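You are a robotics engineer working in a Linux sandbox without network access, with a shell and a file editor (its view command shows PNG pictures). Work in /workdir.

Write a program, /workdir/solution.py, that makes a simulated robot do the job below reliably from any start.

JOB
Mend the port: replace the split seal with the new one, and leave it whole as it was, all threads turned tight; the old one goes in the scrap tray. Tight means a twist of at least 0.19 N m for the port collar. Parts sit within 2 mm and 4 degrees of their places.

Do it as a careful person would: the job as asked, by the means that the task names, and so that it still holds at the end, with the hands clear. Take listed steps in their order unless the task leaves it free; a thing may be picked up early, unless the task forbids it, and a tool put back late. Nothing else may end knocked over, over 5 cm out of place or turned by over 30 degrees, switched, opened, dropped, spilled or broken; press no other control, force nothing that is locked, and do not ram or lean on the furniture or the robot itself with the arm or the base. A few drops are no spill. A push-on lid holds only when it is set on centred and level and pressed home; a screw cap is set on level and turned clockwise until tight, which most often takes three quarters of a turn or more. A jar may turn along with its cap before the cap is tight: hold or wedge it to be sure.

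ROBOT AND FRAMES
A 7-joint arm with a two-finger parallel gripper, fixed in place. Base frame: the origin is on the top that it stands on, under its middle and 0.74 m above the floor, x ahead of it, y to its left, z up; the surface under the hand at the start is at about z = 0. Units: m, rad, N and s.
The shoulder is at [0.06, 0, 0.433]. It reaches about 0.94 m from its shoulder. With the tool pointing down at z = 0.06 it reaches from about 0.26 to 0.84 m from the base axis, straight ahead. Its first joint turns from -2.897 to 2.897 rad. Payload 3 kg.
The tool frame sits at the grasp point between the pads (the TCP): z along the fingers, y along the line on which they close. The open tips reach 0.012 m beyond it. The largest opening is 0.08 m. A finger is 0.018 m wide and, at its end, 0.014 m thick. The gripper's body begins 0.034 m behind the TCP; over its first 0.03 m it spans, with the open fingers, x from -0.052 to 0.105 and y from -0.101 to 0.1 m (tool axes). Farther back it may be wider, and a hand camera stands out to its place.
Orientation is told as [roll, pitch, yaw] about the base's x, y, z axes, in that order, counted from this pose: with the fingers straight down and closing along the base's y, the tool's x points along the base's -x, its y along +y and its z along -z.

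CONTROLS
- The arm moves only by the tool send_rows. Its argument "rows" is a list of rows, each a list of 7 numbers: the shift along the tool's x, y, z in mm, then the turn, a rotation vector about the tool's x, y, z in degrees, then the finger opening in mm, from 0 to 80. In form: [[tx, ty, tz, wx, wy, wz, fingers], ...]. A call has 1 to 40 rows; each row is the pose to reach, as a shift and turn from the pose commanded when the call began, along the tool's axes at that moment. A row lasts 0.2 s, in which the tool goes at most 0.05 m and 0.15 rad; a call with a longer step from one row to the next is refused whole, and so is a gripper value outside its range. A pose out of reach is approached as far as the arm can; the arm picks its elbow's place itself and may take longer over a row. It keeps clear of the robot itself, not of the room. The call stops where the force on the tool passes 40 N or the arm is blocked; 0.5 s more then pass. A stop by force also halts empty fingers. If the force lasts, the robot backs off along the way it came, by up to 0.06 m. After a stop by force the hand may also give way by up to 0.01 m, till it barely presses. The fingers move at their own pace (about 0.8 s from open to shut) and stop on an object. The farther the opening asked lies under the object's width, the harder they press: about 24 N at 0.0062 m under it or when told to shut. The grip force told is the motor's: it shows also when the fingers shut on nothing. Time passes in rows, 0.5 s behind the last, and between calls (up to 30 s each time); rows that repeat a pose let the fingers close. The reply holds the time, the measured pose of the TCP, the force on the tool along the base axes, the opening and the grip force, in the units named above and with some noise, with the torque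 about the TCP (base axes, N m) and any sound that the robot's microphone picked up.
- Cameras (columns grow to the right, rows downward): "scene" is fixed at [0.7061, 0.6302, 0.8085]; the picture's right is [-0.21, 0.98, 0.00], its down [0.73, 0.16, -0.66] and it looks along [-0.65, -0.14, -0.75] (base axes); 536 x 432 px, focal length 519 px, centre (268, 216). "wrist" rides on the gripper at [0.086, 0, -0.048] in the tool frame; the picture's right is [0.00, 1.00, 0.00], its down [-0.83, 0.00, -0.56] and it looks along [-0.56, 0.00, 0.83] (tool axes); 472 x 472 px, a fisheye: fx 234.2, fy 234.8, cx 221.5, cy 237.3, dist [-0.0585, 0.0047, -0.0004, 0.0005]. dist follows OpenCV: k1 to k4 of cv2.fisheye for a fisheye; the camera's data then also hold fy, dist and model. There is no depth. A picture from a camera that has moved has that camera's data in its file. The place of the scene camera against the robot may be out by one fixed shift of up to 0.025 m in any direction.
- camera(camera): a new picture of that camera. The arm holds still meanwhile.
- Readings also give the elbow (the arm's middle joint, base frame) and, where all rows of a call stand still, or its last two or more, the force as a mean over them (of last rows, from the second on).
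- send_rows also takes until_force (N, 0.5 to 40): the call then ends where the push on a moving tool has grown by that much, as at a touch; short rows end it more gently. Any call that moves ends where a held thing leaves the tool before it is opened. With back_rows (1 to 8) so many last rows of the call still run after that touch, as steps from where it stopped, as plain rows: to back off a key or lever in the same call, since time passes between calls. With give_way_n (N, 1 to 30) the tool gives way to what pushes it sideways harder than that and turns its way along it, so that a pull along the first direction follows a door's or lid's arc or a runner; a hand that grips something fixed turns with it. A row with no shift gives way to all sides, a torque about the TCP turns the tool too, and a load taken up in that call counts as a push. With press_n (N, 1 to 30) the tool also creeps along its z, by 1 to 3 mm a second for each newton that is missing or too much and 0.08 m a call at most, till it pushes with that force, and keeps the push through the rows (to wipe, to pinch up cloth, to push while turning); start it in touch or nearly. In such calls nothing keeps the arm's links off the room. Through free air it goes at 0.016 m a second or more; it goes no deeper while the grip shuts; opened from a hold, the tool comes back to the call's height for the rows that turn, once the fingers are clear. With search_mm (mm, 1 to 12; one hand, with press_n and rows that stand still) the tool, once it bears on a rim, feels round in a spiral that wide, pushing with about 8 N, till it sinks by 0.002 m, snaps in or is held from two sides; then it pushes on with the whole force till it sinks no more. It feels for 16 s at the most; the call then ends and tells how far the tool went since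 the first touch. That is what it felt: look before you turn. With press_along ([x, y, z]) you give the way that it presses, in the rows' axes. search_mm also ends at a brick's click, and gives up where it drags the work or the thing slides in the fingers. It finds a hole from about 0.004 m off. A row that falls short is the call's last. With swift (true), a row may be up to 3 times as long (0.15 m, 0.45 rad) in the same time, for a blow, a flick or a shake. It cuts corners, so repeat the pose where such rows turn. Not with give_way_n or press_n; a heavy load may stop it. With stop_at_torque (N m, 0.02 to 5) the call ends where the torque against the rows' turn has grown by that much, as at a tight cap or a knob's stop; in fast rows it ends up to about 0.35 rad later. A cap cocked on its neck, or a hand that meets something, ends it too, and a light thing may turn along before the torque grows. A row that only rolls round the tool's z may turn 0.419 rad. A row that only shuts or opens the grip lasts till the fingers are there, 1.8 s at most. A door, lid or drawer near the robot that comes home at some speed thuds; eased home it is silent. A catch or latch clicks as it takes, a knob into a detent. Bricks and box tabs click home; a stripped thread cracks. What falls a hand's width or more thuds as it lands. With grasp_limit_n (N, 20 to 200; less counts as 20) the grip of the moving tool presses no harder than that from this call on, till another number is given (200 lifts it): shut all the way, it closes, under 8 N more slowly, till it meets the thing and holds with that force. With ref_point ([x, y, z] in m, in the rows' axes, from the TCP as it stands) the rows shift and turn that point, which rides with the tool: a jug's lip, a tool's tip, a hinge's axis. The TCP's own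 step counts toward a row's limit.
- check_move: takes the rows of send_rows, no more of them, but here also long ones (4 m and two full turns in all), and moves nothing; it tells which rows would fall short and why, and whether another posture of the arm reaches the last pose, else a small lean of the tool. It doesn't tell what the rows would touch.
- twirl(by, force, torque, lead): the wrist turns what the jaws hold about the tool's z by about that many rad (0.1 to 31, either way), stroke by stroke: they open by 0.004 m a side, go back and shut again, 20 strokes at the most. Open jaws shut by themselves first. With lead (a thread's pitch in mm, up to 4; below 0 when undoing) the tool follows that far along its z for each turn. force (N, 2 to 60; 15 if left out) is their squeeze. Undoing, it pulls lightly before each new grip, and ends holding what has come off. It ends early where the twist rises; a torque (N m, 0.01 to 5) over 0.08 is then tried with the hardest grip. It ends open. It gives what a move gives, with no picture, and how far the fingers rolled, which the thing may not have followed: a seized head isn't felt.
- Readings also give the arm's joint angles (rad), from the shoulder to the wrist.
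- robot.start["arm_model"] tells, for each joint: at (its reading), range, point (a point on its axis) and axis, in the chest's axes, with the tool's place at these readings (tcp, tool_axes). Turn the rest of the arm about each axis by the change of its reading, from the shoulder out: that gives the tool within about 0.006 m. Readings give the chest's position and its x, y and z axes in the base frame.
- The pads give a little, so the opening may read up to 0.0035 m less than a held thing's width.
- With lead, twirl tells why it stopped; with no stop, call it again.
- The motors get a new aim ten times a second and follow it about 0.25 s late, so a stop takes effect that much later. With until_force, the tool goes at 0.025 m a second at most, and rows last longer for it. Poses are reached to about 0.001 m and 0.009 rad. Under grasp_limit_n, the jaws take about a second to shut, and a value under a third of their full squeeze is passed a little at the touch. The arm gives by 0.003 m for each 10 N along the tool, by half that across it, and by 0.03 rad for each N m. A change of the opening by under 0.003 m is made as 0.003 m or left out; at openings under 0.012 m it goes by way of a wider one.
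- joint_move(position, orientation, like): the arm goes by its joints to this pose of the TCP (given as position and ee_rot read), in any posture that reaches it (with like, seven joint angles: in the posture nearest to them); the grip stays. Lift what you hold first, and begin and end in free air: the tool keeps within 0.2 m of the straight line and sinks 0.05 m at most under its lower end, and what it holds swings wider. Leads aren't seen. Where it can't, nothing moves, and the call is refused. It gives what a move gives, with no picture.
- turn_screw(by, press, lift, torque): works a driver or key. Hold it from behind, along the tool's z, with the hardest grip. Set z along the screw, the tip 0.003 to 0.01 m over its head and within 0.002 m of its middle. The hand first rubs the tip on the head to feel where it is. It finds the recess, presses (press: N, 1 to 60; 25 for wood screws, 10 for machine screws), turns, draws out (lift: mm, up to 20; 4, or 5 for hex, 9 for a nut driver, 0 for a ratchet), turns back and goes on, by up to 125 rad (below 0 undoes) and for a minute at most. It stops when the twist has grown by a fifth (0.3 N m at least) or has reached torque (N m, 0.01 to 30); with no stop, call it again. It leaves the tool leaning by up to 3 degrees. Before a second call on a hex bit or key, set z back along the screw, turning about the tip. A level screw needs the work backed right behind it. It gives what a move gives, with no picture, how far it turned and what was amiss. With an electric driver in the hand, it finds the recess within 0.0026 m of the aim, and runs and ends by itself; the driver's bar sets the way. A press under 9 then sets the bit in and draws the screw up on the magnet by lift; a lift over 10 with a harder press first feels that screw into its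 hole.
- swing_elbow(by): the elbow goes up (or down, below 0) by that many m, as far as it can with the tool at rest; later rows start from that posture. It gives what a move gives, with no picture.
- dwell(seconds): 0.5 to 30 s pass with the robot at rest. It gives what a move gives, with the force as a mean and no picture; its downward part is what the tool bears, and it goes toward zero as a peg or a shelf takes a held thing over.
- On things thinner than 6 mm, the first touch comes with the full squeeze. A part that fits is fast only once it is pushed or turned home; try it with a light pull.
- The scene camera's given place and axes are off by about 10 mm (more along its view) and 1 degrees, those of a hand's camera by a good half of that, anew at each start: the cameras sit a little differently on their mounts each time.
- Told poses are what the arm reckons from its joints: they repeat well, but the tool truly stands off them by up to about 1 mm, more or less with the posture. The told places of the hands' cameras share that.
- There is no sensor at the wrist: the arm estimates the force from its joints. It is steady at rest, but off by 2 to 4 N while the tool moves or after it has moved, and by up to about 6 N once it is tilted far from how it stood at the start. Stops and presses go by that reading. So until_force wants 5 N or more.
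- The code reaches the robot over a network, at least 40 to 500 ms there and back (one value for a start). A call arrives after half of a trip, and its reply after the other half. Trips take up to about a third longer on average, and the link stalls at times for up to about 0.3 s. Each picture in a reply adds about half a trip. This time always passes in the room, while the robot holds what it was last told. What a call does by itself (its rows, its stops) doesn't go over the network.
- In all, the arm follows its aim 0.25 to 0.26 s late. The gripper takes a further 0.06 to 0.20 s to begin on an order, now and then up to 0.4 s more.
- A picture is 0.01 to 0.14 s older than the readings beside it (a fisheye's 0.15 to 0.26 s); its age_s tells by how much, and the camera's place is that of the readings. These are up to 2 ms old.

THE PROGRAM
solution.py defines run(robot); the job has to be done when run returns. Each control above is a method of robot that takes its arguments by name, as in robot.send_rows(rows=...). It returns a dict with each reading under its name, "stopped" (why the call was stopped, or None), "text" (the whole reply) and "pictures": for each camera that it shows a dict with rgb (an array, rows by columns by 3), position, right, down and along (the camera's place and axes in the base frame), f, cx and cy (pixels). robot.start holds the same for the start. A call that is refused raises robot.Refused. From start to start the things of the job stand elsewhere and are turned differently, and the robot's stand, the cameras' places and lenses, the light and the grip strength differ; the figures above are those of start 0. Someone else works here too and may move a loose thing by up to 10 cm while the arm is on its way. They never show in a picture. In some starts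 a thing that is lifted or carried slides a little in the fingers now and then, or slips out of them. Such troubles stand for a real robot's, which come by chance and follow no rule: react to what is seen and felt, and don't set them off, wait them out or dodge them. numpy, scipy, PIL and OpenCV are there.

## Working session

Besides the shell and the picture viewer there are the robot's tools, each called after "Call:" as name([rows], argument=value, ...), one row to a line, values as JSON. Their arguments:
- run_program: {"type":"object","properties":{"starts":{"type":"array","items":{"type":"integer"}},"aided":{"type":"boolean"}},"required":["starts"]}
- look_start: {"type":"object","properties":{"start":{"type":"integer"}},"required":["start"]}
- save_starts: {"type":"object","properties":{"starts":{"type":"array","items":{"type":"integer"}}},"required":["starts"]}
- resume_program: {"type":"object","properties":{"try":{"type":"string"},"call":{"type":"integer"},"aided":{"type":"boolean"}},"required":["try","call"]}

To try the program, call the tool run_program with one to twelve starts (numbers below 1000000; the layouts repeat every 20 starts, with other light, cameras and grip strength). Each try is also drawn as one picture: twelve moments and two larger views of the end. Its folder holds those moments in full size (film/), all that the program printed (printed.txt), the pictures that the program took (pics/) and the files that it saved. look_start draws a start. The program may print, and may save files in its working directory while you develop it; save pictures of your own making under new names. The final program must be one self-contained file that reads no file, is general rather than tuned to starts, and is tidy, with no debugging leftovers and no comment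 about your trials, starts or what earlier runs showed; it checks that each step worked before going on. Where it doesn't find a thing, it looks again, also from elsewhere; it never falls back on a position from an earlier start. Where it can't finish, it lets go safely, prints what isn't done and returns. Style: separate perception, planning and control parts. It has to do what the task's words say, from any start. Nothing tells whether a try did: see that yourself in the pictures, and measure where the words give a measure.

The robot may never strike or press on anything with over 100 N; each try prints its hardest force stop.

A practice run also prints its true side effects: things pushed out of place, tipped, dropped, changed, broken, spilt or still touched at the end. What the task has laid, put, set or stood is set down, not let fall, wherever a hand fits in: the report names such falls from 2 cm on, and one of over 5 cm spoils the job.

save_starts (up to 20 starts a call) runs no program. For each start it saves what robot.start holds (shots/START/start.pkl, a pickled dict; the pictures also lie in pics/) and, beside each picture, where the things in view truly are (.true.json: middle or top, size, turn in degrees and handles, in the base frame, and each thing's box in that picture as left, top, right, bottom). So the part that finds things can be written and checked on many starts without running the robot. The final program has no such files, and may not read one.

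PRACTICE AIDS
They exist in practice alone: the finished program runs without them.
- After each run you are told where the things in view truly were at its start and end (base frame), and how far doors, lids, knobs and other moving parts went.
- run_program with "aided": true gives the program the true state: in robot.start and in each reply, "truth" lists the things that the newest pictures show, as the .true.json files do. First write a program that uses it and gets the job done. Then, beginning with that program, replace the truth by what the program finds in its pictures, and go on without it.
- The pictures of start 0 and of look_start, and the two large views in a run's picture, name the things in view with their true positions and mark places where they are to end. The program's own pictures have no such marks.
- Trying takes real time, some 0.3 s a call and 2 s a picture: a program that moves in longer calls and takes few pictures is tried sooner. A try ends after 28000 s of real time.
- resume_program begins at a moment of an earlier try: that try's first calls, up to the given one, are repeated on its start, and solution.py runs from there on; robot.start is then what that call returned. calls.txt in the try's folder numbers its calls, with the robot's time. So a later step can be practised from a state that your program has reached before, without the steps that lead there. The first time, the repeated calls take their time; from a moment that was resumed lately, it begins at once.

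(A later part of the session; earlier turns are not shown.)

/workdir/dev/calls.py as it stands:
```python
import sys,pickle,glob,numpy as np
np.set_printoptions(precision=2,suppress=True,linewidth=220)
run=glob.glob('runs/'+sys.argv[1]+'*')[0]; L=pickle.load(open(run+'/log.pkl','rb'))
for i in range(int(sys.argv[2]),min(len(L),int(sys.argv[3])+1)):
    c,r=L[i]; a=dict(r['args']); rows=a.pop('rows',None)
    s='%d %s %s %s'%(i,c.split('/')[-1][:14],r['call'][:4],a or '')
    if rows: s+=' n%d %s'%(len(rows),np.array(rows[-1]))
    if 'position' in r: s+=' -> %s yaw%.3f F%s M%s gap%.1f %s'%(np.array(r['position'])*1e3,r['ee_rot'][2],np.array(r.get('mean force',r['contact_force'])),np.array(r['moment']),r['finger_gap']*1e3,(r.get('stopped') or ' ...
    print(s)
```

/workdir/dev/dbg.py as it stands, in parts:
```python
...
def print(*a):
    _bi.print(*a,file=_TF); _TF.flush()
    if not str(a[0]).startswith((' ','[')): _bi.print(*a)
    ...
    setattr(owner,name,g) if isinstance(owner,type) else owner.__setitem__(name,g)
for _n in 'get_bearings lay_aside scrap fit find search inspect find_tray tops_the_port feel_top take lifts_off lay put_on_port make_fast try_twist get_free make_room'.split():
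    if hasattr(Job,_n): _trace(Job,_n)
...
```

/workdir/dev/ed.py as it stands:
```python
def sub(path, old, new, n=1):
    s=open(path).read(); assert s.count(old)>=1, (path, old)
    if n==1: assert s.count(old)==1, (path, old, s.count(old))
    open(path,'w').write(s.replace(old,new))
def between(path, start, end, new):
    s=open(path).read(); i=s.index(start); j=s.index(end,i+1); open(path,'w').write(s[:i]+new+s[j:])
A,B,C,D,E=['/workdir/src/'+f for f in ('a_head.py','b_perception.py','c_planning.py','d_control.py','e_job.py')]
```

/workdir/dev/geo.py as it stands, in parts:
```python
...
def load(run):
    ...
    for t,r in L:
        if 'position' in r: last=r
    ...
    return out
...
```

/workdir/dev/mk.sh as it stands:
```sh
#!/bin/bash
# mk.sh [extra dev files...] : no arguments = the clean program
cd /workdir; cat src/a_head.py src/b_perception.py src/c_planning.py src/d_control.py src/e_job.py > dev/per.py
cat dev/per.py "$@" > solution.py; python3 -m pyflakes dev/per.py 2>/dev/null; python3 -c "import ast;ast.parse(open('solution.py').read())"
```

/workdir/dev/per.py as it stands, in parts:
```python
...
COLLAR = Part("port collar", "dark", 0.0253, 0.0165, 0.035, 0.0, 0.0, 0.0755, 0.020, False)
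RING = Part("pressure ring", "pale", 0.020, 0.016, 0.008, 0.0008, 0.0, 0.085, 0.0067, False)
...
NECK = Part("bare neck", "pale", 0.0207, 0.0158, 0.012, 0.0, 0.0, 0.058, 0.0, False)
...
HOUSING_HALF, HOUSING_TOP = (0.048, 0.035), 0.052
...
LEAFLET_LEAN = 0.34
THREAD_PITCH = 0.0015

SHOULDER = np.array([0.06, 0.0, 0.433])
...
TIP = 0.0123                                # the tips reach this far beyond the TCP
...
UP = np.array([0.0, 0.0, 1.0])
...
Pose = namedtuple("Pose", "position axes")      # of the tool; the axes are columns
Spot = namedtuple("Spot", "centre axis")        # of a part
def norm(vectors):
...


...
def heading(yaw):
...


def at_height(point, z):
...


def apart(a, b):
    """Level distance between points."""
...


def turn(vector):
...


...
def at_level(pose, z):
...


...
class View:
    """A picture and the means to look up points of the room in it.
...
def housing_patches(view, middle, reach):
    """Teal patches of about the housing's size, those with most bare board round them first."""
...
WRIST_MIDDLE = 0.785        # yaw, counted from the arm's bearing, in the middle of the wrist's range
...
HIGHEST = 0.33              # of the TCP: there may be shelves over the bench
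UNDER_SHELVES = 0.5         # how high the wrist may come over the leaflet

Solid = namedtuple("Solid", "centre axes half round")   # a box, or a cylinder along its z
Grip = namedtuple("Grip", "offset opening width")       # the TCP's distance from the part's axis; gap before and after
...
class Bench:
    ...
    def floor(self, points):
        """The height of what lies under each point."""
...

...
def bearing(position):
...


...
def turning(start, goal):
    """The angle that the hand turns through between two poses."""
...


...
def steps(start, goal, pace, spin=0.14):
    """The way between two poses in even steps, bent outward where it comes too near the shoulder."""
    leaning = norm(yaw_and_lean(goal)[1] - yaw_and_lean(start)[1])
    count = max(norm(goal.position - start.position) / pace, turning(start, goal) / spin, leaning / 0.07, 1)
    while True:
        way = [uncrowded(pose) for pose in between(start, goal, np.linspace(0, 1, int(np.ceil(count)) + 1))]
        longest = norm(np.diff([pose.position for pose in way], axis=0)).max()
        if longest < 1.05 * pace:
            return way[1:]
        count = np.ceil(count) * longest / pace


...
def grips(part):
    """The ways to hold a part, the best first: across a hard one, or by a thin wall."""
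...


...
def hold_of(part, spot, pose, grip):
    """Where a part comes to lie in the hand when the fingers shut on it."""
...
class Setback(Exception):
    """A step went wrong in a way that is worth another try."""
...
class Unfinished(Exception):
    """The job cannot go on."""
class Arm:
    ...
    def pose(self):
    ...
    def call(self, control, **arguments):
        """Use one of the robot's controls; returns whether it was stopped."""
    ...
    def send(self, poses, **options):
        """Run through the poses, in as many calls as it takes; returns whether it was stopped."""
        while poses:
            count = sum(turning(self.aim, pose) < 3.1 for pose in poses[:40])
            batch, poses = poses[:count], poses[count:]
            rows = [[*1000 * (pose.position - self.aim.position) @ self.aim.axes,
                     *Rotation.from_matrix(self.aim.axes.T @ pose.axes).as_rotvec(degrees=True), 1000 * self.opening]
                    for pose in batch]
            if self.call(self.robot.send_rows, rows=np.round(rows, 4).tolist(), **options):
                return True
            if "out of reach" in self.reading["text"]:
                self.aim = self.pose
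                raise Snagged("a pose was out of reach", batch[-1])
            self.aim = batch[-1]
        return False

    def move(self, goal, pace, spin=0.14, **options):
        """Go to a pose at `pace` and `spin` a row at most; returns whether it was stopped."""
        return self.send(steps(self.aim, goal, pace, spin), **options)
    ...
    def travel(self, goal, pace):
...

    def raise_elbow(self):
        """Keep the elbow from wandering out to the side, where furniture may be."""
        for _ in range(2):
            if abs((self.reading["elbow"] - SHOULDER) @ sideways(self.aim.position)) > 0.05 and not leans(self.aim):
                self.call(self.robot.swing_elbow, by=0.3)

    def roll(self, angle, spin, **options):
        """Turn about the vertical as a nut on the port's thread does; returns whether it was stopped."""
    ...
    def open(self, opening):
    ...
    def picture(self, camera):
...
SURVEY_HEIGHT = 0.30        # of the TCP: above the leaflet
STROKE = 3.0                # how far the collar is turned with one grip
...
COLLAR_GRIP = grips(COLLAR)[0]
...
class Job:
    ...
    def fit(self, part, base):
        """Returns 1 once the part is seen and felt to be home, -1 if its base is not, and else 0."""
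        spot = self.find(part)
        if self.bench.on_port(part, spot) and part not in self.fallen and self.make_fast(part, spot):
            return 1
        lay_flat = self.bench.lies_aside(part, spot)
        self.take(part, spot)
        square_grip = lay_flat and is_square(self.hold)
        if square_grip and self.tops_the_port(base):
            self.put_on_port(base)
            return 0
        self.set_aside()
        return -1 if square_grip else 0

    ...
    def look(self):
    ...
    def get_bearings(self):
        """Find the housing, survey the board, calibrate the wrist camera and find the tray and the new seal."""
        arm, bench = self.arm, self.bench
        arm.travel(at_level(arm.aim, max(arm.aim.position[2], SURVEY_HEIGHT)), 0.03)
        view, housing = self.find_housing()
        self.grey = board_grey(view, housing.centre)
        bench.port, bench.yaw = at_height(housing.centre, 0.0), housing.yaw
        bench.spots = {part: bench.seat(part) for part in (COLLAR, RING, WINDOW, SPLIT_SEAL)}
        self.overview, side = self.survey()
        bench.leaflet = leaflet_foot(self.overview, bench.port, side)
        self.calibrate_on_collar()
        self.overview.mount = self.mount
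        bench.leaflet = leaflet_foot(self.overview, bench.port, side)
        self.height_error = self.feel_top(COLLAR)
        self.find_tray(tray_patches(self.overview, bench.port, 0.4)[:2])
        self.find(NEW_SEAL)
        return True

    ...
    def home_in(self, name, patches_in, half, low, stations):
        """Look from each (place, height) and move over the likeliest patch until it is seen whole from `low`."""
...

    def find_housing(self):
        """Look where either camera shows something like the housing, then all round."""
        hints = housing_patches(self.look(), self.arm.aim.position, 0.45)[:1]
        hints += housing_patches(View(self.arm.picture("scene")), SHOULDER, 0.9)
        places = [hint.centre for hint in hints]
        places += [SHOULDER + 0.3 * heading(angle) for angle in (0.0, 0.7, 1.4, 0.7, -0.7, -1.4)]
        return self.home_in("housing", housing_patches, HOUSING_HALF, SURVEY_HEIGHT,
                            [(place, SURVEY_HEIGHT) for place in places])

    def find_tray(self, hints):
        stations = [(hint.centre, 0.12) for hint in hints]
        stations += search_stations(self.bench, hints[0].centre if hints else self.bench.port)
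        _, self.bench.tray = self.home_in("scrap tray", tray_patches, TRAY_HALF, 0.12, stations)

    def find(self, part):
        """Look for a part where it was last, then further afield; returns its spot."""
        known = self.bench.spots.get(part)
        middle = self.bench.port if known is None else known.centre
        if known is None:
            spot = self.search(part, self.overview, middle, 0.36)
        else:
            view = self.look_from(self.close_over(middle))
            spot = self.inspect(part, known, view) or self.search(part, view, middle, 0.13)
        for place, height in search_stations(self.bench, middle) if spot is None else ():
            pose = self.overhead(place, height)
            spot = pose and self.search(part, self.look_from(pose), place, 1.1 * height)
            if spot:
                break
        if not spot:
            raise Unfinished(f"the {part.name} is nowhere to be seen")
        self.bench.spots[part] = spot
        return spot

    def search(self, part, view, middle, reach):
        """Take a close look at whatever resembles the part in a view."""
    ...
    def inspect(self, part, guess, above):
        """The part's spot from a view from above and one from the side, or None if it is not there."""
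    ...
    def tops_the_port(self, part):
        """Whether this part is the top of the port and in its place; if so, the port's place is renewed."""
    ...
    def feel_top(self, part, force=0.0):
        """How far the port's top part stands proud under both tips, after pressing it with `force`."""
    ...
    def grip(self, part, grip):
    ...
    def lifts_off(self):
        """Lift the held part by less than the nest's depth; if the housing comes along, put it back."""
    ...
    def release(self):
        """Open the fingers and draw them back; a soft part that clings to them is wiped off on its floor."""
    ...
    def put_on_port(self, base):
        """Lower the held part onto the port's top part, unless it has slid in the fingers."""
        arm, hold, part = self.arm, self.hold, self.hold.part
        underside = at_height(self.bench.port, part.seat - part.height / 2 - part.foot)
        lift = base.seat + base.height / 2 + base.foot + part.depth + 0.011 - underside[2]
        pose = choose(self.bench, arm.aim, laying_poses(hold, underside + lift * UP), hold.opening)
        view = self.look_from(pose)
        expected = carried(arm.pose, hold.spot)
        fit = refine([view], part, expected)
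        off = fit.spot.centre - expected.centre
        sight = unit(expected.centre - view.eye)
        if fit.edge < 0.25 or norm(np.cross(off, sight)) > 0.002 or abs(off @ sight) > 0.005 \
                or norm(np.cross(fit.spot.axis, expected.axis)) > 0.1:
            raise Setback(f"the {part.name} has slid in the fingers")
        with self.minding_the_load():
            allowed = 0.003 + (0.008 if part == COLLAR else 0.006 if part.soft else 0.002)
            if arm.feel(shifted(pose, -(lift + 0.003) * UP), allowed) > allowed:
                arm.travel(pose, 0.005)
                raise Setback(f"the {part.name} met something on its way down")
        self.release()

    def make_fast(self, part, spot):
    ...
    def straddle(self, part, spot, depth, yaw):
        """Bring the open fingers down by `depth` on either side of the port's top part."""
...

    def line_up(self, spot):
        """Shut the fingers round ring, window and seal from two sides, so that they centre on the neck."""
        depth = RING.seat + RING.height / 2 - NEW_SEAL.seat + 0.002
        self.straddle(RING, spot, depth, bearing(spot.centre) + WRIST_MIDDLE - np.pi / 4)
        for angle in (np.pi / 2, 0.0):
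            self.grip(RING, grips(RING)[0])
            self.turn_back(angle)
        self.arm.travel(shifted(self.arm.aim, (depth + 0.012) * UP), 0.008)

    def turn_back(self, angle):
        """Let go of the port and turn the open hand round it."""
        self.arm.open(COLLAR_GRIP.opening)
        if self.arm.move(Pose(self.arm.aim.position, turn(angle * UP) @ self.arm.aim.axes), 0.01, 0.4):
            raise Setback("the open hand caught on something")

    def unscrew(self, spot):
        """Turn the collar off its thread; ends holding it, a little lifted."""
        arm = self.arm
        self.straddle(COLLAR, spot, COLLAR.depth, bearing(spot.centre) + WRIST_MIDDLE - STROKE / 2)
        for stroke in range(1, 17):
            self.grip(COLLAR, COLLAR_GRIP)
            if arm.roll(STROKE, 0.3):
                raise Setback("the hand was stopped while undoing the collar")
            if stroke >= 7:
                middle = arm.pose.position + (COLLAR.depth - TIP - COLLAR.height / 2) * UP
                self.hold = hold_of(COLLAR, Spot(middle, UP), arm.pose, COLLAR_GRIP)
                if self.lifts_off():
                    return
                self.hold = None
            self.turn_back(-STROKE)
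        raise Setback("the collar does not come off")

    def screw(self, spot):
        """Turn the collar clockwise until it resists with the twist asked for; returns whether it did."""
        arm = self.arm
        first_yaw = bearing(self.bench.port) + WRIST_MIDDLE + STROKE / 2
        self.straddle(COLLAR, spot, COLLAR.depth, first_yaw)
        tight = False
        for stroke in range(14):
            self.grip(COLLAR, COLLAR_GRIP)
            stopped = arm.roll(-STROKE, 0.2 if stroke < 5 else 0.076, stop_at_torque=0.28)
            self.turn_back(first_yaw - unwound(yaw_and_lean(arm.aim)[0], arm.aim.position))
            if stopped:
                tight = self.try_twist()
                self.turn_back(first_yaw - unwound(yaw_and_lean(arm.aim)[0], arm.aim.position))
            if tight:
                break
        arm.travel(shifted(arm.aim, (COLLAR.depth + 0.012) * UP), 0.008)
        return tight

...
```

```bash
cd /workdir && cat dev/offs.py; python3 dev/offs.py '03[56]_*' | head -40; python3 dev/calls.py 046_start80 404 454 | cut -c1-190
```

```text
# offs.py GLOB : offsets of seal/window/ring from the housing's axis during the build
import sys,glob,pickle,numpy as np
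for d in sorted(glob.glob('runs/'+sys.argv[1])):
    L=pickle.load(open(d+'/log.pkl','rb')); rows={}
    for tag,r in L:
        T={t['name']:np.array(t['centre']) for t in r.get('truth',[]) if 'centre' in t}
        if not tag.startswith('fit:') or 'teal dive housing' not in T: continue
        h=T['teal dive housing']; stage=tag.split('/')[0][4:]+('*' if 'make_fast' in tag else '')
        for n in ('new seal','port window','silver pressure ring','port collar'):
            if n in T and np.linalg.norm((T[n]-h)[:2])<.004 and abs(T[n][2]-{'n':.068,'s':.085}.get(n[0],.076))<.002:
                rows.setdefault(n,{})[stage]=tuple(np.round((T[n]-h)[:2]*1e3).astype(int).tolist())
    print(d[5:],' | '.join(n.split()[-1]+':'+' '.join('%s%d,%d'%(s.split()[-1][0].upper()+s[-1]*(s[-1]=='*'),*v) for s,v in st.items()) for n,st in rows.items()))
035_start35 seal:S*1,0 W1,0 W*1,0 R1,0 R*0,0 C0,0 C*0,0 | window:W1,0 W*1,0 R1,0 R*0,0 C0,0 C*0,1 | ring:R1,0 R*0,0 C0,0 C*0,1 | collar:C*0,0
035_start36 
035_start39 seal:S*0,0 W0,0 W*0,0 R0,0 R*0,0 C0,0 C*0,0 | window:W1,0 W*1,0 R1,0 R*0,0 C0,0 C*1,1 | ring:R1,1 R*1,0 C1,0 C*1,1 | collar:C*0,0
035_start45 seal:S*0,1 W0,1 W*0,1 R0,1 R*0,0 C0,0 C*1,0 | window:W0,1 W*0,1 R0,1 R*0,0 C1,1 C*1,0 | ring:R0,1 R*1,1 C1,1 C*1,1 | collar:C*0,0
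035_start47 seal:S*0,0 W0,0 W*0,0 R0,0 R*0,0 C1,0 C*0,0 | window:W0,0 W*0,0 R0,0 R*0,0 C1,0 C*0,0 | ring:R0,1 R*0,0 C0,0 C*-1,0 | collar:C*0,0
035_start48 seal:S*1,0 W1,0 W*1,0 R1,0 R*0,0 C1,-1 C*1,0 | window:W1,-1 W*1,-1 R1,-1 R*0,-1 C1,-1 C*1,-1 | ring:R2,-1 R*1,0 C0,0 C*0,-1 | collar:C*0,0
035_start49 
035_start50 seal:S*0,1 W0,1 W*0,1 R0,1 R*0,1 C0,0 C*1,1 | window:W0,0 W*0,0 R0,0 R*0,1 C0,1 C*0,1 | ring:R0,1 R*1,1 C0,1 C*0,2 | collar:C*0,0
035_start51 seal:S*0,0 W0,0 W*0,0 R0,0 R*1,0 C1,0 C*0,0 | window:W0,1 W*0,1 R0,1 R*1,0 C1,0 C*1,0 | ring:R1,1 R*1,1 C1,0 C*1,0 | collar:C*0,0
035_start52 seal:S*0,0 W0,0 W*0,0 R0,0 R*0,0 C1,0 C*1,0 | window:W1,-1 W*1,-1 R1,0 R*0,0 C1,1 C*1,0 | ring:R1,-1 R*1,0 C2,1 C*1,0 | collar:C*0,0
035_start53 seal:S*1,0 W1,0 W*0,0 R0,0 R*1,0 C1,0 C*1,0 | window:W1,0 W*0,0 R0,0 R*1,0 C0,0 C*1,0 | ring:R1,1 R*2,0 C0,0 C*1,0 | collar:C*0,0
035_start54 seal:S*0,1 W0,0 W*0,0 R0,0 R*0,0 C0,0 C*1,0 | window:W1,0 W*1,0 R1,0 R*1,0 C1,0 C*1,0 | ring:R1,0 R*1,1 C1,1 C*1,0 | collar:C*0,0
036_start36 seal:S*0,-1 W0,-1 W*0,-1 R0,-1 R*0,0 C0,0 C*0,0 | window:W0,0 W*0,0 R0,0 R*0,0 C1,0 C*1,0 | ring:R1,-1 R*1,-1 C1,-1 C*2,0 | collar:C*0,0
036_start49 seal:S*0,-1 W0,0 W*0,0 R0,0 R*0,0 C0,0 | window:W0,-1 W*0,-1 R0,-1 R*0,0 C0,0 | ring:R0,-1 R*0,0 C0,0
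036_start55 seal:S*0,1 W0,1 W*0,1 R0,1 R*0,0 C0,0 C*0,0 | window:W-1,0 W*-1,1 R1,1 R*0,0 C0,1 C*0,1 | ring:R1,1 R*0,0 C0,1 C*0,1 | collar:C*0,0
036_start56 
036_start57 seal:S*0,0 W0,0 W*0,0 R0,0 R*0,0 C0,0 C*-1,0 | window:W0,0 W*0,0 R0,0 R*0,0 C0,0 C*-1,0 | ring:R0,0 R*0,1 C0,1 C*-1,0 | collar:C*0,0
036_start58 seal:S*0,1 W0,1 W*0,1 R0,1 R*0,0 C0,1 C*0,0 | window:W0,2 W*0,1 R0,2 R*0,1 C-1,0 C*0,1 | ring:R0,2 R*0,1 C-1,0 C*0,1 | collar:C*0,0
036_start59 
036_start60 
036_start61 seal:S*1,1 W1,1 W*1,1 R1,1 R*0,0 C0,0 C*0,1 | window:W1,1 W*1,1 R1,1 R*0,0 C0,0 C*0,1 | ring:R1,1 R*0,1 C0,0 C*0,2 | collar:C*0,0
036_start62 seal:S*1,0 W1,0 W*1,0 R1,0 R*1,-1 C1,-1 C*0,0 | window:W1,0 W*1,0 R1,-1 R*1,-1 C0,0 C*0,0 | ring:R1,-1 R*1,-1 C0,0 C*0,0 | collar:C*0,0
036_start63 seal:S*1,0 W1,0 W*1,0 R1,0 R*0,0 C-1,-1 C*-1,0 | window:W0,0 W*0,0 R0,0 R*0,0 C-1,-1 C*-1,0 | ring:R0,0 R*0,0 C-1,-1 C*-1,-1 | collar:C*0,0
036_start64 seal:S*1,-1 W1,-1 W*1,-1 R1,-1 R*0,-1 C0,-1 C*0,-1 | window:W0,0 W*0,0 R0,-1 R*0,-1 C0,-1 C*0,-1 | ring:R0,-1 R*1,-1 C1,0 C*0,-1 | collar:C*0,0
404 inspect:pressu dwel {'seconds': 0.5} -> [162.  575.4 128.5] yaw-2.355 F[-0.84  1.22  0.52] M[-0.03 -0.15  0.22] gap54.8 
405 inspect:pressu came {'camera': 'wrist'}
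406 make_fast:pres send  n1 [ 0.   0.   0.   0.   0.   0.  65.6] -> [162.  575.4 128.5] yaw-2.355 F[-0.83  1.21  0.52] M[-0.02 -0.14  0.17] gap65.6 
407 make_fast:pres swin {'by': 0.3} -> [162.  575.4 128.5] yaw-2.355 F[-0.8  1.2  0.5] M[-0.02 -0.15  0.21] gap65.6 
408 make_fast:pres swin {'by': 0.3} -> [162.  575.4 128.5] yaw-2.355 F[-0.9  1.2  0.6] M[-0.04 -0.16  0.21] gap65.6 
409 make_fast:pres swin {'by': 0.3} -> [162.  575.4 128.5] yaw-2.355 F[-0.8  1.2  0.5] M[-0.03 -0.15  0.2 ] gap65.6 
410 make_fast:pres swin {'by': 0.3} -> [162.  575.4 128.5] yaw-2.355 F[-0.8  1.2  0.5] M[-0.06 -0.13  0.19] gap65.6 
411 make_fast:pres send  n20 [ -0.03   0.08  -0.    -0.02   0.06 145.1   65.6 ] -> [161.8 575.4 128.2] yaw1.396 F[ 0.3  0.7 -0.1] M[0.   0.03 0.03] gap65.6 
412 make_fast:pres send  n1 [ 0.04 -0.07 14.96 -0.05  0.09  0.02 65.6 ] -> [161.9 575.7 113.6] yaw1.398 F[0.3 0.7 0. ] M[ 0.09 -0.04 -0.02] gap65.6 
413 feel send {'until_force': 5} n18 [ 0.17 -0.03 35.12 -0.    0.   -0.   65.6 ] -> [161.7 575.4  78.4] yaw1.398 F[ 0.   0.8 -0.2] M[ 0.15 -0.06  0.15] gap65.6 
414 make_fast:pres send {'grasp_limit_n': 20} n2 [0. 0. 0. 0. 0. 0. 0.] -> [161.8 575.3  78.2] yaw1.398 F[ 0.05  0.77 -0.15] M[ 0.16 -0.07  0.16] gap39.2 
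415 make_fast:pres send  n1 [ 0.   0.   0.   0.   0.   0.  65.6] -> [161.8 575.3  78.1] yaw1.398 F[-0.03  0.75 -0.17] M[ 0.14 -0.08  0.14] gap65.2 
416 make_fast:pres send  n4 [  0.     0.     0.    -0.07  -0.07 -90.    65.6 ] -> [161.4 575.   77.9] yaw2.979 F[-0.2  1.1 -0.4] M[-0.09  0.04  0.1 ] gap65.2 
417 make_fast:pres send {'grasp_limit_n': 20} n2 [0. 0. 0. 0. 0. 0. 0.] -> [161.7 574.6  77.5] yaw2.964 F[ 0.1   0.06 -0.55] M[-0.05 -0.02  0.05] gap39.2 
418 make_fast:pres send  n1 [ 0.   0.   0.   0.   0.   0.  65.6] -> [161.4 575.5  78.6] yaw2.964 F[ 0.78 -0.14 -0.76] M[ 0.03  0.18 -0.03] gap65.2 
419 make_fast:pres send  n1 [ 0.   0.   0.  -0.   0.  -0.  65.6] -> [161.3 575.5  78.6] yaw2.964 F[ 1.08  0.3  -0.25] M[ 0.06  0.18 -0.05] gap65.2 
420 make_fast:pres send  n5 [ -0.03  -0.03 -35.    -0.     0.     0.    65.6 ] -> [162.2 575.6 112.9] yaw2.964 F[-0.6  1.1 -1.8] M[-0.01 -0.01  0.01] gap65.2 
421 feel_top:press send  n1 [ 0.  0.  0.  0.  0.  0. 26.] -> [162.1 575.5 113.1] yaw2.964 F[-0.55  1.03 -1.01] M[-0.04 -0.1   0.01] gap25.6 
422 feel_top:press send  n1 [-0.01 -0.   -4.16 -0.    0.    0.   26.  ] -> [162.1 575.3 117.6] yaw2.964 F[ 0.2  1.4 -0.2] M[-0.05 -0.04 -0.01] gap25.6 
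423 feel_top:press send  n2 [-0.08  0.07  0.12 -0.01  0.2   4.89 26.  ] -> [161.5 575.1 117.4] yaw2.878 F[-0.2  1.2  0. ] M[-0.05 -0.11 -0.05] gap25.6 
424 feel send {'until_force': 5} n12 [-0.03 -0.04 22.04  0.   -0.    0.   26.  ] -> [161.8 575.7 101.5] yaw2.880 F[0.8 1.6 1.7] M[-0.01  0.16  0.11] gap25.6 stopped in row 11: the
425 feel_top:press send {'until_force': 8} n40 [ 0.   0.  23.5  0.  -0.   0.  26. ] -> [161.8 575.4 101.4] yaw2.882 F[0.1 1.1 0.9] M[0.   0.04 0.08] gap25.6 stopped in row 6: the 
426 feel_top:press send  n4 [  0.1    0.21 -15.94   0.06  -0.16   0.17  26.  ] -> [161.5 575.2 117.4] yaw2.882 F[ 0.5  0.5 -0.1] M[ 0.09  0.03 -0.07] gap25.6 
427 find:port coll send  n7 [  1.77 -46.56  -0.09   0.16  -0.08 -44.97  26.  ] -> [175.7 619.4 116.3] yaw-2.618 F[-0.4  1.7  0.4] M[-0.05 -0.18 -0.01] gap25.6 
428 find:port coll swin {'by': 0.3} -> [175.7 619.5 117.2] yaw-2.622 F[0.1 0.2 0.3] M[ 0.15  0.03 -0.03] gap25.6 
429 find:port coll send  n1 [-0.03 -0.18  6.94  0.05  0.05 -0.   26.  ] -> [175.8 619.9 110.3] yaw-2.622 F[0.3 1.7 0.8] M[-0.1   0.05  0.07] gap25.6 
430 find:port coll dwel {'seconds': 0.5} -> [175.7 619.8 110.5] yaw-2.622 F[0.3  1.67 0.85] M[-0.12  0.07  0.06] gap25.6 
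431 find:port coll came {'camera': 'wrist'}
432 inspect:port c send  n4 [85.6   0.62  0.    0.    0.   -0.09 26.  ] -> [250.  661.7 110.4] yaw-2.619 F[ 0.   0.1 -0.4] M[ 0.13 -0.06  0.03] gap25.6 
433 inspect:port c send  n1 [ 0.11 -0.07 25.57 -0.    0.07 -0.02 26.  ] -> [249.9 662.3  85.4] yaw-2.621 F[-0.4  0.7 -0.6] M[ 0.04  0.   -0.03] gap25.6 
434 inspect:port c dwel {'seconds': 0.5} -> [249.7 661.9  84.9] yaw-2.621 F[-0.93  1.1  -0.27] M[-0.02 -0.09  0.  ] gap25.6 
435 inspect:port c came {'camera': 'wrist'}
436 take:port coll send  n1 [ 0.   0.   0.   0.   0.   0.  65.6] -> [249.7 662.   85.1] yaw-2.621 F[-0.91  1.08 -0.26] M[ 0.01 -0.08  0.01] gap65.6 
437 take:port coll send  n1 [ 0.08 -0.62 11.66  0.    0.   -0.07 65.6 ] -> [250.1 662.8  72.8] yaw-2.621 F[0.5 1.1 0.1] M[ 0.1  -0.06  0.06] gap65.6 
438 take:port coll send  n2 [-0.14 -0.02  9.8   0.    0.   -0.07 65.6 ] -> [249.8 663.   63.6] yaw-2.621 F[-0.7  1.9  0.7] M[-0.05 -0.13  0.12] gap65.6 
439 feel send {'until_force': 5} n15 [-0.08  0.11 28.12  0.    0.   -0.07 65.6 ] -> [249.8 662.8  34.8] yaw-2.613 F[-0.2  1.7 -0.2] M[-0.07 -0.06  0.13] gap65.6 
440 take:port coll send {'grasp_limit_n': 30} n2 [0. 0. 0. 0. 0. 0. 0.] -> [249.8 662.8  34.9] yaw-2.613 F[-0.17  1.63 -0.04] M[-0.04 -0.04  0.11] gap50.8 
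441 take:port coll send  n3 [  0.   0. -15.   0.   0.   0.   0.] -> [250.  662.4  50.4] yaw-2.613 F[ 1.   0.4 -0.9] M[ 0.1   0.17 -0.04] gap50.8 
442 tops_the_port: send  n2 [ -0.    -0.01 -17.58  -0.     0.    -0.     0.  ] -> [249.5 662.7  67.1] yaw-2.613 F[ 0.5  1.5 -1.2] M[-0.03  0.05  0.02] gap50.8 
443 tops_the_port: send  n20 [-45.13 -11.42 -33.74   0.05   0.05 150.18   0.  ] -> [205.4 649.7 101. ] yaw1.053 F[ 0.   1.  -1.3] M[-0.02 -0.07  0.07] gap50.8 
444 tops_the_port: swin {'by': 0.3} -> [205.6 649.8 101. ] yaw1.051 F[ 0.4  1.4 -1.4] M[-0.06  0.05  0.05] gap50.8 
445 tops_the_port: send  n1 [  0.01   0.17 -13.78   0.05   0.16   0.13   0.  ] -> [204.7 649.1 115. ] yaw1.042 F[ 0.6  0.7 -0.6] M[ 0.05  0.03 -0.02] gap50.8 
446 tops_the_port: dwel {'seconds': 0.5} -> [204.7 649.4 115.4] yaw1.042 F[ 1.08  0.43 -1.04] M[ 0.06  0.04 -0.05] gap50.8 
447 tops_the_port: came {'camera': 'wrist'}
448 put_on_port:pr send  n7 [ 84.79  -0.52 -31.91   0.05   0.11  -0.12   0.  ] -> [162.4 575.5 147.4] yaw1.042 F[ 1.   0.7 -0.3] M[ 0.01  0.1  -0.07] gap50.8 
449 put_on_port:pr dwel {'seconds': 0.5} -> [162.6 575.5 147.1] yaw1.042 F[ 1.01  0.64 -0.34] M[ 0.01  0.07 -0.04] gap50.8 
450 put_on_port:pr came {'camera': 'wrist'}
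451 feel send {'until_force': 5} n33 [-0.22 -0.11 65.1   0.05 -0.02 -0.12  0.  ] -> [162.9 575.6  96.5] yaw1.051 F[ 0.5  1.  -0.3] M[ 0.01 -0.01  0.08] gap50.8 stopped in row 28: the
452 feel send {'until_force': 5} n8 [-0.21  0.21 14.6   0.11 -0.23  0.22  0.  ] -> [162.8 575.5  96. ] yaw1.051 F[ 0.2  1.3 -0.6] M[-0.07  0.03  0.07] gap50.8 stopped in row 3: the 
453 put_on_port:pr send  n11 [ -0.08   0.3  -50.9    0.11  -0.23   0.22   0.  ] -> [162.8 576.2 147.6] yaw1.046 F[ 0.8  1.3 -1.9] M[-0.11  0.07  0.04] gap50.8 
454 lay send  n10 [119.73  31.97  76.03  -0.05   0.05  -0.03   0.  ] -> [ 75.7 489.3  70.6] yaw1.046 F[ 0.5  1.5 -1.6] M[0.02 0.1  0.08] gap50.8 
```

```bash
cd /workdir && cat dev/show.py; python3 - <<'E'
import pickle,numpy as np,glob
np.set_printoptions(precision=2,suppress=True,linewidth=200)
seen=set()
for f in sorted(glob.glob('runs/0[234]*/log.pkl')):
    n=f.split('_')[1].split('/')[0]
    if n in seen or f[5:8] in ('037','038','039','040','041','042','043','044','045'): continue
    try: s=pickle.load(open(f,'rb'))[0][1]
    except Exception as e: continue
    if 'joint angles' not in s: continue
    seen.add(n); q=np.array(s['joint angles']); p=np.array(s['position']); b=np.arctan2(p[1],p[0]-.06)
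    if abs(q[2])>.3 or abs(b)>1.6 or abs(q[6]-b)>.3: print(n,p,'b %.2f'%b,q)
print(len(seen))
E
```

```text
import sys, cv2, numpy as np, glob, pickle
# usage: show.py run idx,idx,... [scale] [crop x0,y0,x1,y1 | -] [cols] [gamma]
run=sys.argv[1]; idx=sys.argv[2].split(','); sc=float(sys.argv[3]) if len(sys.argv)>3 else 1
crop=[int(v) for v in sys.argv[4].split(',')] if len(sys.argv)>4 and sys.argv[4]!='-' else None
cols=int(sys.argv[5]) if len(sys.argv)>5 else 3
gam=float(sys.argv[6]) if len(sys.argv)>6 else 1
d=sorted(glob.glob(f'runs/{run}*'))[0]
L=pickle.load(open(d+'/log.pkl','rb'))
P=[r['pictures'] for t,r in L if r.get('pictures')]
ims=[]
for i in idx:
    p=P[int(i)]; im=(p.get('wrist') or p['scene'])['rgb'][:,:,::-1].copy()
    if im.shape[:2]!=(472,472):
        im=cv2.resize(im,(472,380)); im=np.vstack([im,np.zeros((92,472,3),np.uint8)])
    if crop: im=im[crop[1]:crop[3],crop[0]:crop[2]]
    im=cv2.resize(im,None,fx=sc,fy=sc,interpolation=cv2.INTER_CUBIC if sc>1 else cv2.INTER_AREA)
    im=(255*(im/255)**gam).astype(np.uint8)
    cv2.putText(im,str(i),(5,20),0,0.7,(0,255,255),2)
    ims.append(im)
while len(ims)%cols and len(ims)>cols: ims.append(np.zeros_like(ims[0]))
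cv2.imwrite('dev/v.png',np.vstack([np.hstack(ims[r:r+cols]) for r in range(0,len(ims),cols)]))
start15 [ 0.46 -0.14  0.33] b -0.34 [ 0.25 -0.24 -0.61  2.59 -0.2   0.76 -0.2 ]
start18 [-0.16  0.46  0.29] b 2.02 [ 2.23  0.1  -0.21  2.36  0.03  0.68  1.99]
start28 [ 0.46 -0.16  0.32] b -0.39 [ 0.31 -0.23 -0.71  2.59 -0.23  0.74 -0.23]
start29 [-0.19 -0.33  0.36] b -2.23 [-2.18 -0.31 -0.05  2.6  -0.02  0.86 -2.21]
start31 [-0.07  0.39  0.28] b 1.90 [ 1.21 -0.16  0.72  2.67  0.19  0.61  1.76]
start35 [ 0.47 -0.12  0.28] b -0.28 [ 0.56 -0.13 -0.87  2.63 -0.18  0.61 -0.15]
start38 [-0.04  0.41  0.35] b 1.80 [ 1.02 -0.36  0.79  2.58  0.33  0.85  1.55]
start49 [-0.14 -0.43  0.27] b -2.01 [-2.01  0.04 -0.    2.48  0.    0.62 -2.01]
start51 [-0.06  0.41  0.33] b 1.85 [ 1.16 -0.28  0.71  2.6   0.27  0.78  1.66]
start57 [-0.14  0.42  0.32] b 2.02 [ 1.66 -0.09  0.36  2.48  0.05  0.74  1.99]
start60 [-0.07  0.38  0.33] b 1.89 [ 1.56 -0.32  0.35  2.68  0.15  0.76  1.78]
start68 [ 0.47 -0.1   0.29] b -0.24 [ 0.5  -0.17 -0.76  2.62 -0.19  0.66 -0.1 ]
start69 [-0.02 -0.5   0.29] b -1.73 [-1.71  0.07 -0.02  2.37  0.    0.7  -1.73]
start70 [-0.18  0.43  0.26] b 2.08 [ 0.64  0.92  1.48  2.32 -1.11  1.09 -3.47]
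start71 [-0.03  0.37  0.32] b 1.81 [ 1.17 -0.39  0.68  2.72  0.35  0.76  1.55]
71
```

```bash
cd /workdir && grep -E "feel  ->|fit_level pressure" runs/046_start80/trace.txt | tail -52 | grep -vE "0.0000|0.010[0-9]" | cut -c1-120; python3 dev/show.py 046_start80 43,51,57,60,63,67,71,99 2.2 150,20,300,170 4 0.8
```

```text
    [c376 p58] feel  -> 0.0045 
      [c424 p60] feel  -> 0.0062 
    [c447 p63] fit_level pressure ring -> [162.8 575.9  84. ] t0.0 e0.87 c1.00 
    [c452 p64] feel  -> 0.0141 
    [c482 p67] fit_level pressure ring -> [162.4 576.   84. ] t0.0 e0.85 c1.00 
    [c488 p68] feel  -> 0.0148 
    [c517 p71] fit_level pressure ring -> [162.7 576.4  84.2] t0.0 e0.88 c1.00 
    [c523 p72] feel  -> 0.0155 
    [c556 p75] fit_level pressure ring -> [162.6 576.4  84.3] t0.0 e0.86 c1.00 
    [c566 p76] feel  -> 0.0147 
    [c593 p79] fit_level pressure ring -> [163.1 576.5  84.2] t0.0 e0.86 c1.00 
    [c599 p80] feel  -> 0.0150 
    [c632 p83] fit_level pressure ring -> [162.7 576.3  84.2] t0.0 e0.86 c1.00 
    [c647 p84] feel  -> 0.0151 
    [c652 p84] feel  -> 0.0099 
    [c676 p87] fit_level pressure ring -> [163.  576.3  84. ] t0.0 e0.87 c1.00 
    [c681 p88] feel  -> 0.0153 
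    [c712 p91] fit_level pressure ring -> [162.7 576.3  84.3] t0.0 e0.88 c1.00 
    [c718 p92] feel  -> 0.0151 
    [c745 p95] fit_level pressure ring -> [163.2 576.3  84.2] t0.0 e0.84 c1.00 
    [c750 p96] feel  -> 0.0153 
    [c781 p99] fit_level pressure ring -> [163.1 576.3  84.1] t0.0 e0.88 c1.00 
    [c787 p100] feel  -> 0.0150 
    [c814 p103] fit_level pressure ring -> [163.6 576.3  84.1] t0.0 e0.86 c1.00 
    [c821 p104] feel  -> 0.0154 
    [c852 p107] fit_level pressure ring -> [163.  576.3  84.2] t0.0 e0.86 c1.00 
    [c858 p108] feel  -> 0.0156 
```

View /workdir/dev/v.png

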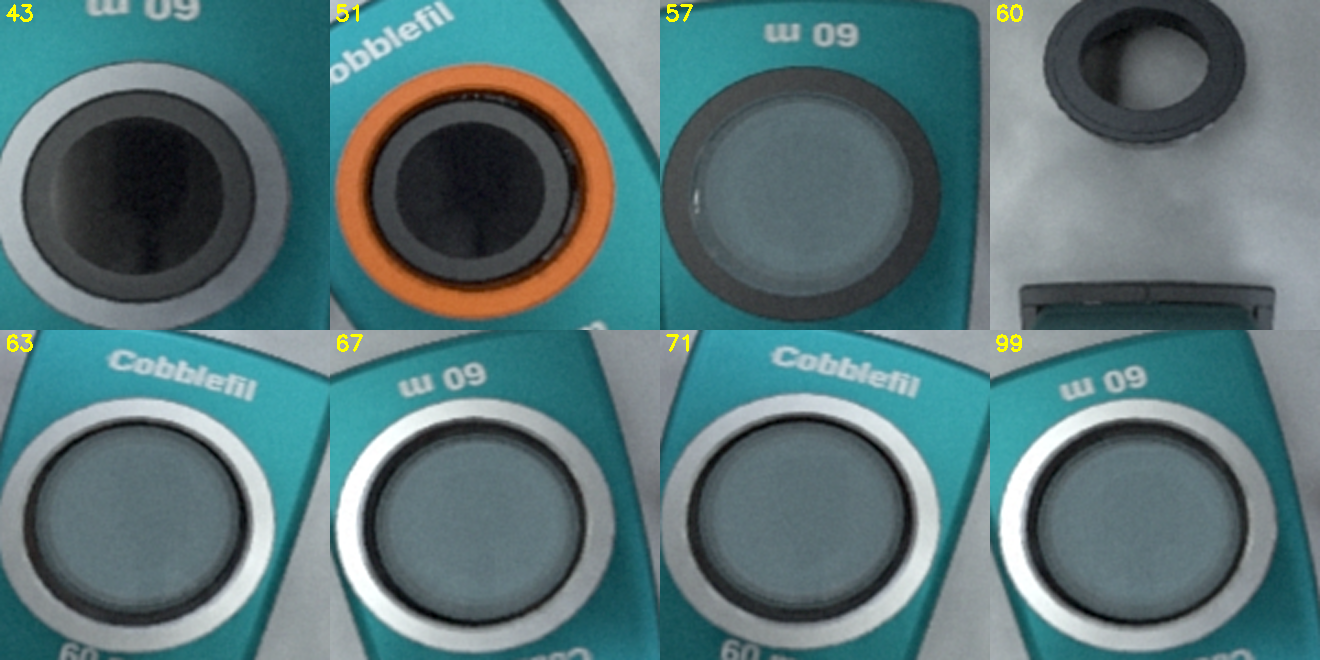

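```bash
cd /workdir && PYTHONPATH=dev python3 - <<'E'
from ed import *
# --- descents
sub(C,'''UNDER_SHELVES = 0.5         # how high the wrist may come over the leaflet
''','''UNDER_SHELVES = 0.5         # how high the wrist may come over the leaflet
AMONG_THINGS = 0.125        # under this height of the TCP the hand sinks slowly
''')
sub(C,'''    count = max(norm(goal.position - start.position) / pace, turning(start, goal) / spin, leaning / 0.07, 1)
''','''    sinking = min(start.position[2], AMONG_THINGS) - goal.position[2]
    count = max(norm(goal.position - start.position) / pace, turning(start, goal) / spin,
                leaning / 0.07, sinking / 0.008, 1)
''')
# --- wrist
sub(D,'''    def raise_elbow(self):''','''    def centre_wrist(self):
        """Turn the hand on the spot to the middle of its last joint's range, whichever way it is wound."""
        angle = np.mean(self.robot.start["arm_model"]["range"][-1]) - self.reading["joint angles"][-1]
        turns = np.linspace(0.0, np.degrees(angle), int(abs(angle) / 0.14) + 2)[1:]
        self.call(self.robot.send_rows, rows=[[0, 0, 0, 0, 0, by, 1000 * self.opening] for by in turns.tolist()])
        if not self.reading["stopped"]:
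            self.aim = Pose(self.aim.position, self.aim.axes @ turn(angle * UP))

    def raise_elbow(self):''')
sub(E,'''        view, housing = self.find_housing()
''','''        arm.centre_wrist()
        view, housing = self.find_housing()
''')
# --- unscrewing only as far as the collar is on
sub(A,'''THREAD_PITCH = 0.0015
''','''THREAD_PITCH, THREAD_LENGTH = 0.0015, 0.0045
''')
between(E,"    def unscrew(self, spot):","    def screw(self, spot):",'''    def unscrew(self, spot):
        """Turn the collar off as far as its height shows it to be on; ends holding it, a little lifted."""
        arm = self.arm
        self.bench.port = at_height(spot.centre, 0.0)
        engaged = min(THREAD_LENGTH + self.height_error - self.feel_top(COLLAR), THREAD_LENGTH)
        needed = round(2.2 * np.pi * engaged / THREAD_PITCH / STROKE)
        self.straddle(COLLAR, spot, COLLAR.depth, bearing(spot.centre) + WRIST_MIDDLE - STROKE / 2)
        for stroke in range(1 if needed > 0 else 0, 17):
            angle = STROKE if stroke else 0.0
            self.grip(COLLAR, COLLAR_GRIP)
            if arm.roll(angle, 0.3):
                raise Setback("the hand was stopped while undoing the collar")
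            if stroke >= needed:
                middle = arm.pose.position + (COLLAR.depth - TIP - COLLAR.height / 2) * UP
                self.hold = hold_of(COLLAR, Spot(middle, UP), arm.pose, COLLAR_GRIP)
                if self.lifts_off():
                    return
                self.hold = None
            self.turn_back(-angle)
        raise Setback("the collar does not come off")

''')
# --- line up on the neck
between(E,"    def line_up(self, spot):","    def turn_back(self, angle):",'''    def line_up(self, spot):
        """Centre seal, window and ring on the neck: from two sides, the fingers shut on the neck and then on them."""
        arm, bench = self.arm, self.bench
        depth = RING.seat + RING.height / 2 - NECK.seat
        quarters = np.floor((bearing(spot.centre) + WRIST_MIDDLE - bench.yaw) / (np.pi / 2))
        self.straddle(RING, spot, depth, bench.yaw + quarters * np.pi / 2)
        low = arm.aim.position[2]
        for angle in (np.pi / 2, 0.0):
            arm.travel(at_level(arm.aim, low), 0.004)
            self.grip(NECK, grips(NECK)[0])
            bench.port = at_height(arm.pose.position, 0.0)
            arm.open(grips(NECK)[0].opening)
            arm.move(Pose(at_height(bench.port, low + 0.009), arm.aim.axes), 0.003)
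            self.grip(RING, grips(RING)[0])
            self.turn_back(angle)
        arm.travel(at_level(arm.aim, low + depth + 0.012), 0.008)

''')
# --- a part that meets something sends the job back a layer
sub(E,'''        if square_grip and self.tops_the_port(base):
            self.put_on_port(base)
            return 0
''','''        if square_grip and self.tops_the_port(base) and self.put_on_port(base):
            return 0
''')
sub(E,'''        """Lower the held part onto the port's top part, unless it has slid in the fingers."""''',
'''        """Lower the held part onto the port's top part and let go; returns False, still holding it, if it catches."""''')
sub(E,'''                raise Setback(f"the {part.name} met something on its way down")
        self.release()
''','''                return False
        self.release()
        return True
''')
E
dev/mk.sh dev/dbg.py; awk 'length>120{print FILENAME": "FNR}' src/*.py; grep -h "lifts_off  -> False" runs/04*/trace.txt runs/03*/trace.txt | wc -l;  grep -h "lifts_off  -> True" runs/04*/trace.txt runs/03*/trace.txt | wc -l
```

```text
0
126
```

Call:
save_starts(starts=[1000,1001,1002,1003,1004,1005,1006,1007,1008,1009,1010,1011,1012,1013,1014,1015,1016,1017,1018,1019])

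```text
shots/1000: start.pkl, pics/000_scene.true.json, pics/000_wrist.true.json
shots/1001: start.pkl, pics/000_scene.true.json, pics/000_wrist.true.json
shots/1002: start.pkl, pics/000_scene.true.json, pics/000_wrist.true.json
shots/1003: start.pkl, pics/000_scene.true.json, pics/000_wrist.true.json
shots/1004: start.pkl, pics/000_scene.true.json, pics/000_wrist.true.json
shots/1005: start.pkl, pics/000_scene.true.json, pics/000_wrist.true.json
shots/1006: start.pkl, pics/000_scene.true.json, pics/000_wrist.true.json
shots/1007: start.pkl, pics/000_scene.true.json, pics/000_wrist.true.json
shots/1008: start.pkl, pics/000_scene.true.json, pics/000_wrist.true.json
shots/1009: start.pkl, pics/000_scene.true.json, pics/000_wrist.true.json
shots/1010: start.pkl, pics/000_scene.true.json, pics/000_wrist.true.json
shots/1011: start.pkl, pics/000_scene.true.json, pics/000_wrist.true.json
shots/1012: start.pkl, pics/000_scene.true.json, pics/000_wrist.true.json
shots/1013: start.pkl, pics/000_scene.true.json, pics/000_wrist.true.json
shots/1014: start.pkl, pics/000_scene.true.json, pics/000_wrist.true.json
shots/1015: start.pkl, pics/000_scene.true.json, pics/000_wrist.true.json
shots/1016: start.pkl, pics/000_scene.true.json, pics/000_wrist.true.json
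shots/1017: start.pkl, pics/000_scene.true.json, pics/000_wrist.true.json
shots/1018: start.pkl, pics/000_scene.true.json, pics/000_wrist.true.json
shots/1019: start.pkl, pics/000_scene.true.json, pics/000_wrist.true.json
```

Call:
save_starts(starts=[1030,1050,1070,1090,1110,1130,1150,1170,1029,1049,1069,1089,1031,1051,1071,1091,1037,1057,1038,1058])

```text
shots/1030: start.pkl, pics/000_scene.true.json, pics/000_wrist.true.json
shots/1050: start.pkl, pics/000_scene.true.json, pics/000_wrist.true.json
shots/1070: start.pkl, pics/000_scene.true.json, pics/000_wrist.true.json
shots/1090: start.pkl, pics/000_scene.true.json, pics/000_wrist.true.json
shots/1110: start.pkl, pics/000_scene.true.json, pics/000_wrist.true.json
shots/1130: start.pkl, pics/000_scene.true.json, pics/000_wrist.true.json
shots/1150: start.pkl, pics/000_scene.true.json, pics/000_wrist.true.json
shots/1170: start.pkl, pics/000_scene.true.json, pics/000_wrist.true.json
shots/1029: start.pkl, pics/000_scene.true.json, pics/000_wrist.true.json
shots/1049: start.pkl, pics/000_scene.true.json, pics/000_wrist.true.json
shots/1069: start.pkl, pics/000_scene.true.json, pics/000_wrist.true.json
shots/1089: start.pkl, pics/000_scene.true.json, pics/000_wrist.true.json
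shots/1031: start.pkl, pics/000_scene.true.json, pics/000_wrist.true.json
shots/1051: start.pkl, pics/000_scene.true.json, pics/000_wrist.true.json
shots/1071: start.pkl, pics/000_scene.true.json, pics/000_wrist.true.json
shots/1091: start.pkl, pics/000_scene.true.json, pics/000_wrist.true.json
shots/1037: start.pkl, pics/000_scene.true.json, pics/000_wrist.true.json
shots/1057: start.pkl, pics/000_scene.true.json, pics/000_wrist.true.json
shots/1038: start.pkl, pics/000_scene.true.json, pics/000_wrist.true.json
shots/1058: start.pkl, pics/000_scene.true.json, pics/000_wrist.true.json
```

Call:
save_starts(starts=[1020,1040,1060,1036,1056,1076,1022,1042,1062,1033,1053,1034,1054,1032,1052,1039,1059,1021,1023,1024])

```text
shots/1020: start.pkl, pics/000_scene.true.json, pics/000_wrist.true.json
shots/1040: start.pkl, pics/000_scene.true.json, pics/000_wrist.true.json
shots/1060: start.pkl, pics/000_scene.true.json, pics/000_wrist.true.json
shots/1036: start.pkl, pics/000_scene.true.json, pics/000_wrist.true.json
shots/1056: start.pkl, pics/000_scene.true.json, pics/000_wrist.true.json
shots/1076: start.pkl, pics/000_scene.true.json, pics/000_wrist.true.json
shots/1022: start.pkl, pics/000_scene.true.json, pics/000_wrist.true.json
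shots/1042: start.pkl, pics/000_scene.true.json, pics/000_wrist.true.json
shots/1062: start.pkl, pics/000_scene.true.json, pics/000_wrist.true.json
shots/1033: start.pkl, pics/000_scene.true.json, pics/000_wrist.true.json
shots/1053: start.pkl, pics/000_scene.true.json, pics/000_wrist.true.json
shots/1034: start.pkl, pics/000_scene.true.json, pics/000_wrist.true.json
shots/1054: start.pkl, pics/000_scene.true.json, pics/000_wrist.true.json
shots/1032: start.pkl, pics/000_scene.true.json, pics/000_wrist.true.json
shots/1052: start.pkl, pics/000_scene.true.json, pics/000_wrist.true.json
shots/1039: start.pkl, pics/000_scene.true.json, pics/000_wrist.true.json
shots/1059: start.pkl, pics/000_scene.true.json, pics/000_wrist.true.json
shots/1021: start.pkl, pics/000_scene.true.json, pics/000_wrist.true.json
shots/1023: start.pkl, pics/000_scene.true.json, pics/000_wrist.true.json
shots/1024: start.pkl, pics/000_scene.true.json, pics/000_wrist.true.json
```

```bash
cd /workdir && python3 - <<'E'
import pickle,numpy as np,glob
np.set_printoptions(precision=2,suppress=True,linewidth=200)
zs=[]
for f in sorted(glob.glob('shots/1???/start.pkl')):
    s=pickle.load(open(f,'rb')); q=np.array(s['joint angles']); p=np.array(s['position']); b=np.arctan2(p[1],p[0]-.06); zs.append(p)
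    if abs(q[2])>.6 or abs(b)>2.0 or abs(q[6]-b)>.3 or abs(np.array(s['ee_rot'])).max()>.02: print(f[6:10],p,'b %.2f'%b,q,s['ee_rot'])
zs=np.array(zs); print(len(zs),zs.min(0),zs.max(0),np.hypot(zs[:,0]-.06,zs[:,1]).min(),np.hypot(zs[:,0]-.06,zs[:,1]).max())
E
```

```text
1001 [ 0.46 -0.16  0.3 ] b -0.38 [ 0.44 -0.2  -0.84  2.61 -0.23  0.68 -0.21] [0.0, 0.0, 0.0]
1009 [-0.15 -0.4   0.26] b -2.06 [-2.04  0.01 -0.02  2.56  0.    0.58 -2.06] [0.002, 0.0, 0.001]
60 [-0.15 -0.53  0.26] [0.54 0.55 0.37] 0.3708385767419565 0.5632044477807326
```

```bash
cd /workdir && PYTHONPATH=dev python3 - <<'E'
from ed import *
sub(E,'''        arm.centre_wrist()
        view, housing = self.find_housing()
''','''        places = self.housing_hints()
        arm.centre_wrist()
        view, housing = self.find_housing(places)
''')
between(E,"    def find_housing(self):","    def find_tray(self, hints):",'''    def housing_hints(self):
        """The places where either camera shows something like the housing, and then places all round."""
        hints = housing_patches(self.look(), self.arm.aim.position, 0.45)[:1]
        hints += housing_patches(View(self.arm.picture("scene")), SHOULDER, 0.9)
        all_round = [SHOULDER + 0.3 * heading(angle) for angle in (0.0, 0.7, 1.4, 0.7, -0.7, -1.4)]
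        return [hint.centre for hint in hints] + all_round

    def find_housing(self, places):
        return self.home_in("housing", housing_patches, HOUSING_HALF, SURVEY_HEIGHT,
                            [(place, SURVEY_HEIGHT) for place in places])

    def check_housing(self):
        _, housing = self.find_housing([self.bench.port] * 2)
        if apart(housing.centre, self.bench.port) > 0.015:
            raise Unfinished("the housing has left its nest")

''')
sub(E,'''            spot = self.inspect(part, known, view) or self.search(part, view, middle, 0.13)
''','''            spot = self.inspect(part, known, view)
            if spot is None:
                self.check_housing()
                spot = self.search(part, view, middle, 0.13)
''')
E
sed -i 's/get_bearings lay_aside scrap fit find search/get_bearings check_housing line_up lay_aside scrap fit find search/' dev/dbg.py
cat >> dev/dbg.py <<'E'
_fh=Job.find_housing
def _fh2(self,pl):
    r=_fh(self,pl); print('   housing',r[1].centre*1e3,'%.0fx%.0f'%(r[1].length*1e3,r[1].width*1e3),'port',None if self.bench.port is None else self.bench.port*1e3); return r
Job.find_housing=_fh2
E
dev/mk.sh dev/dbg.py; awk 'length>120{print FILENAME": "FNR}' src/*.py
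```

```text
(no output)
```

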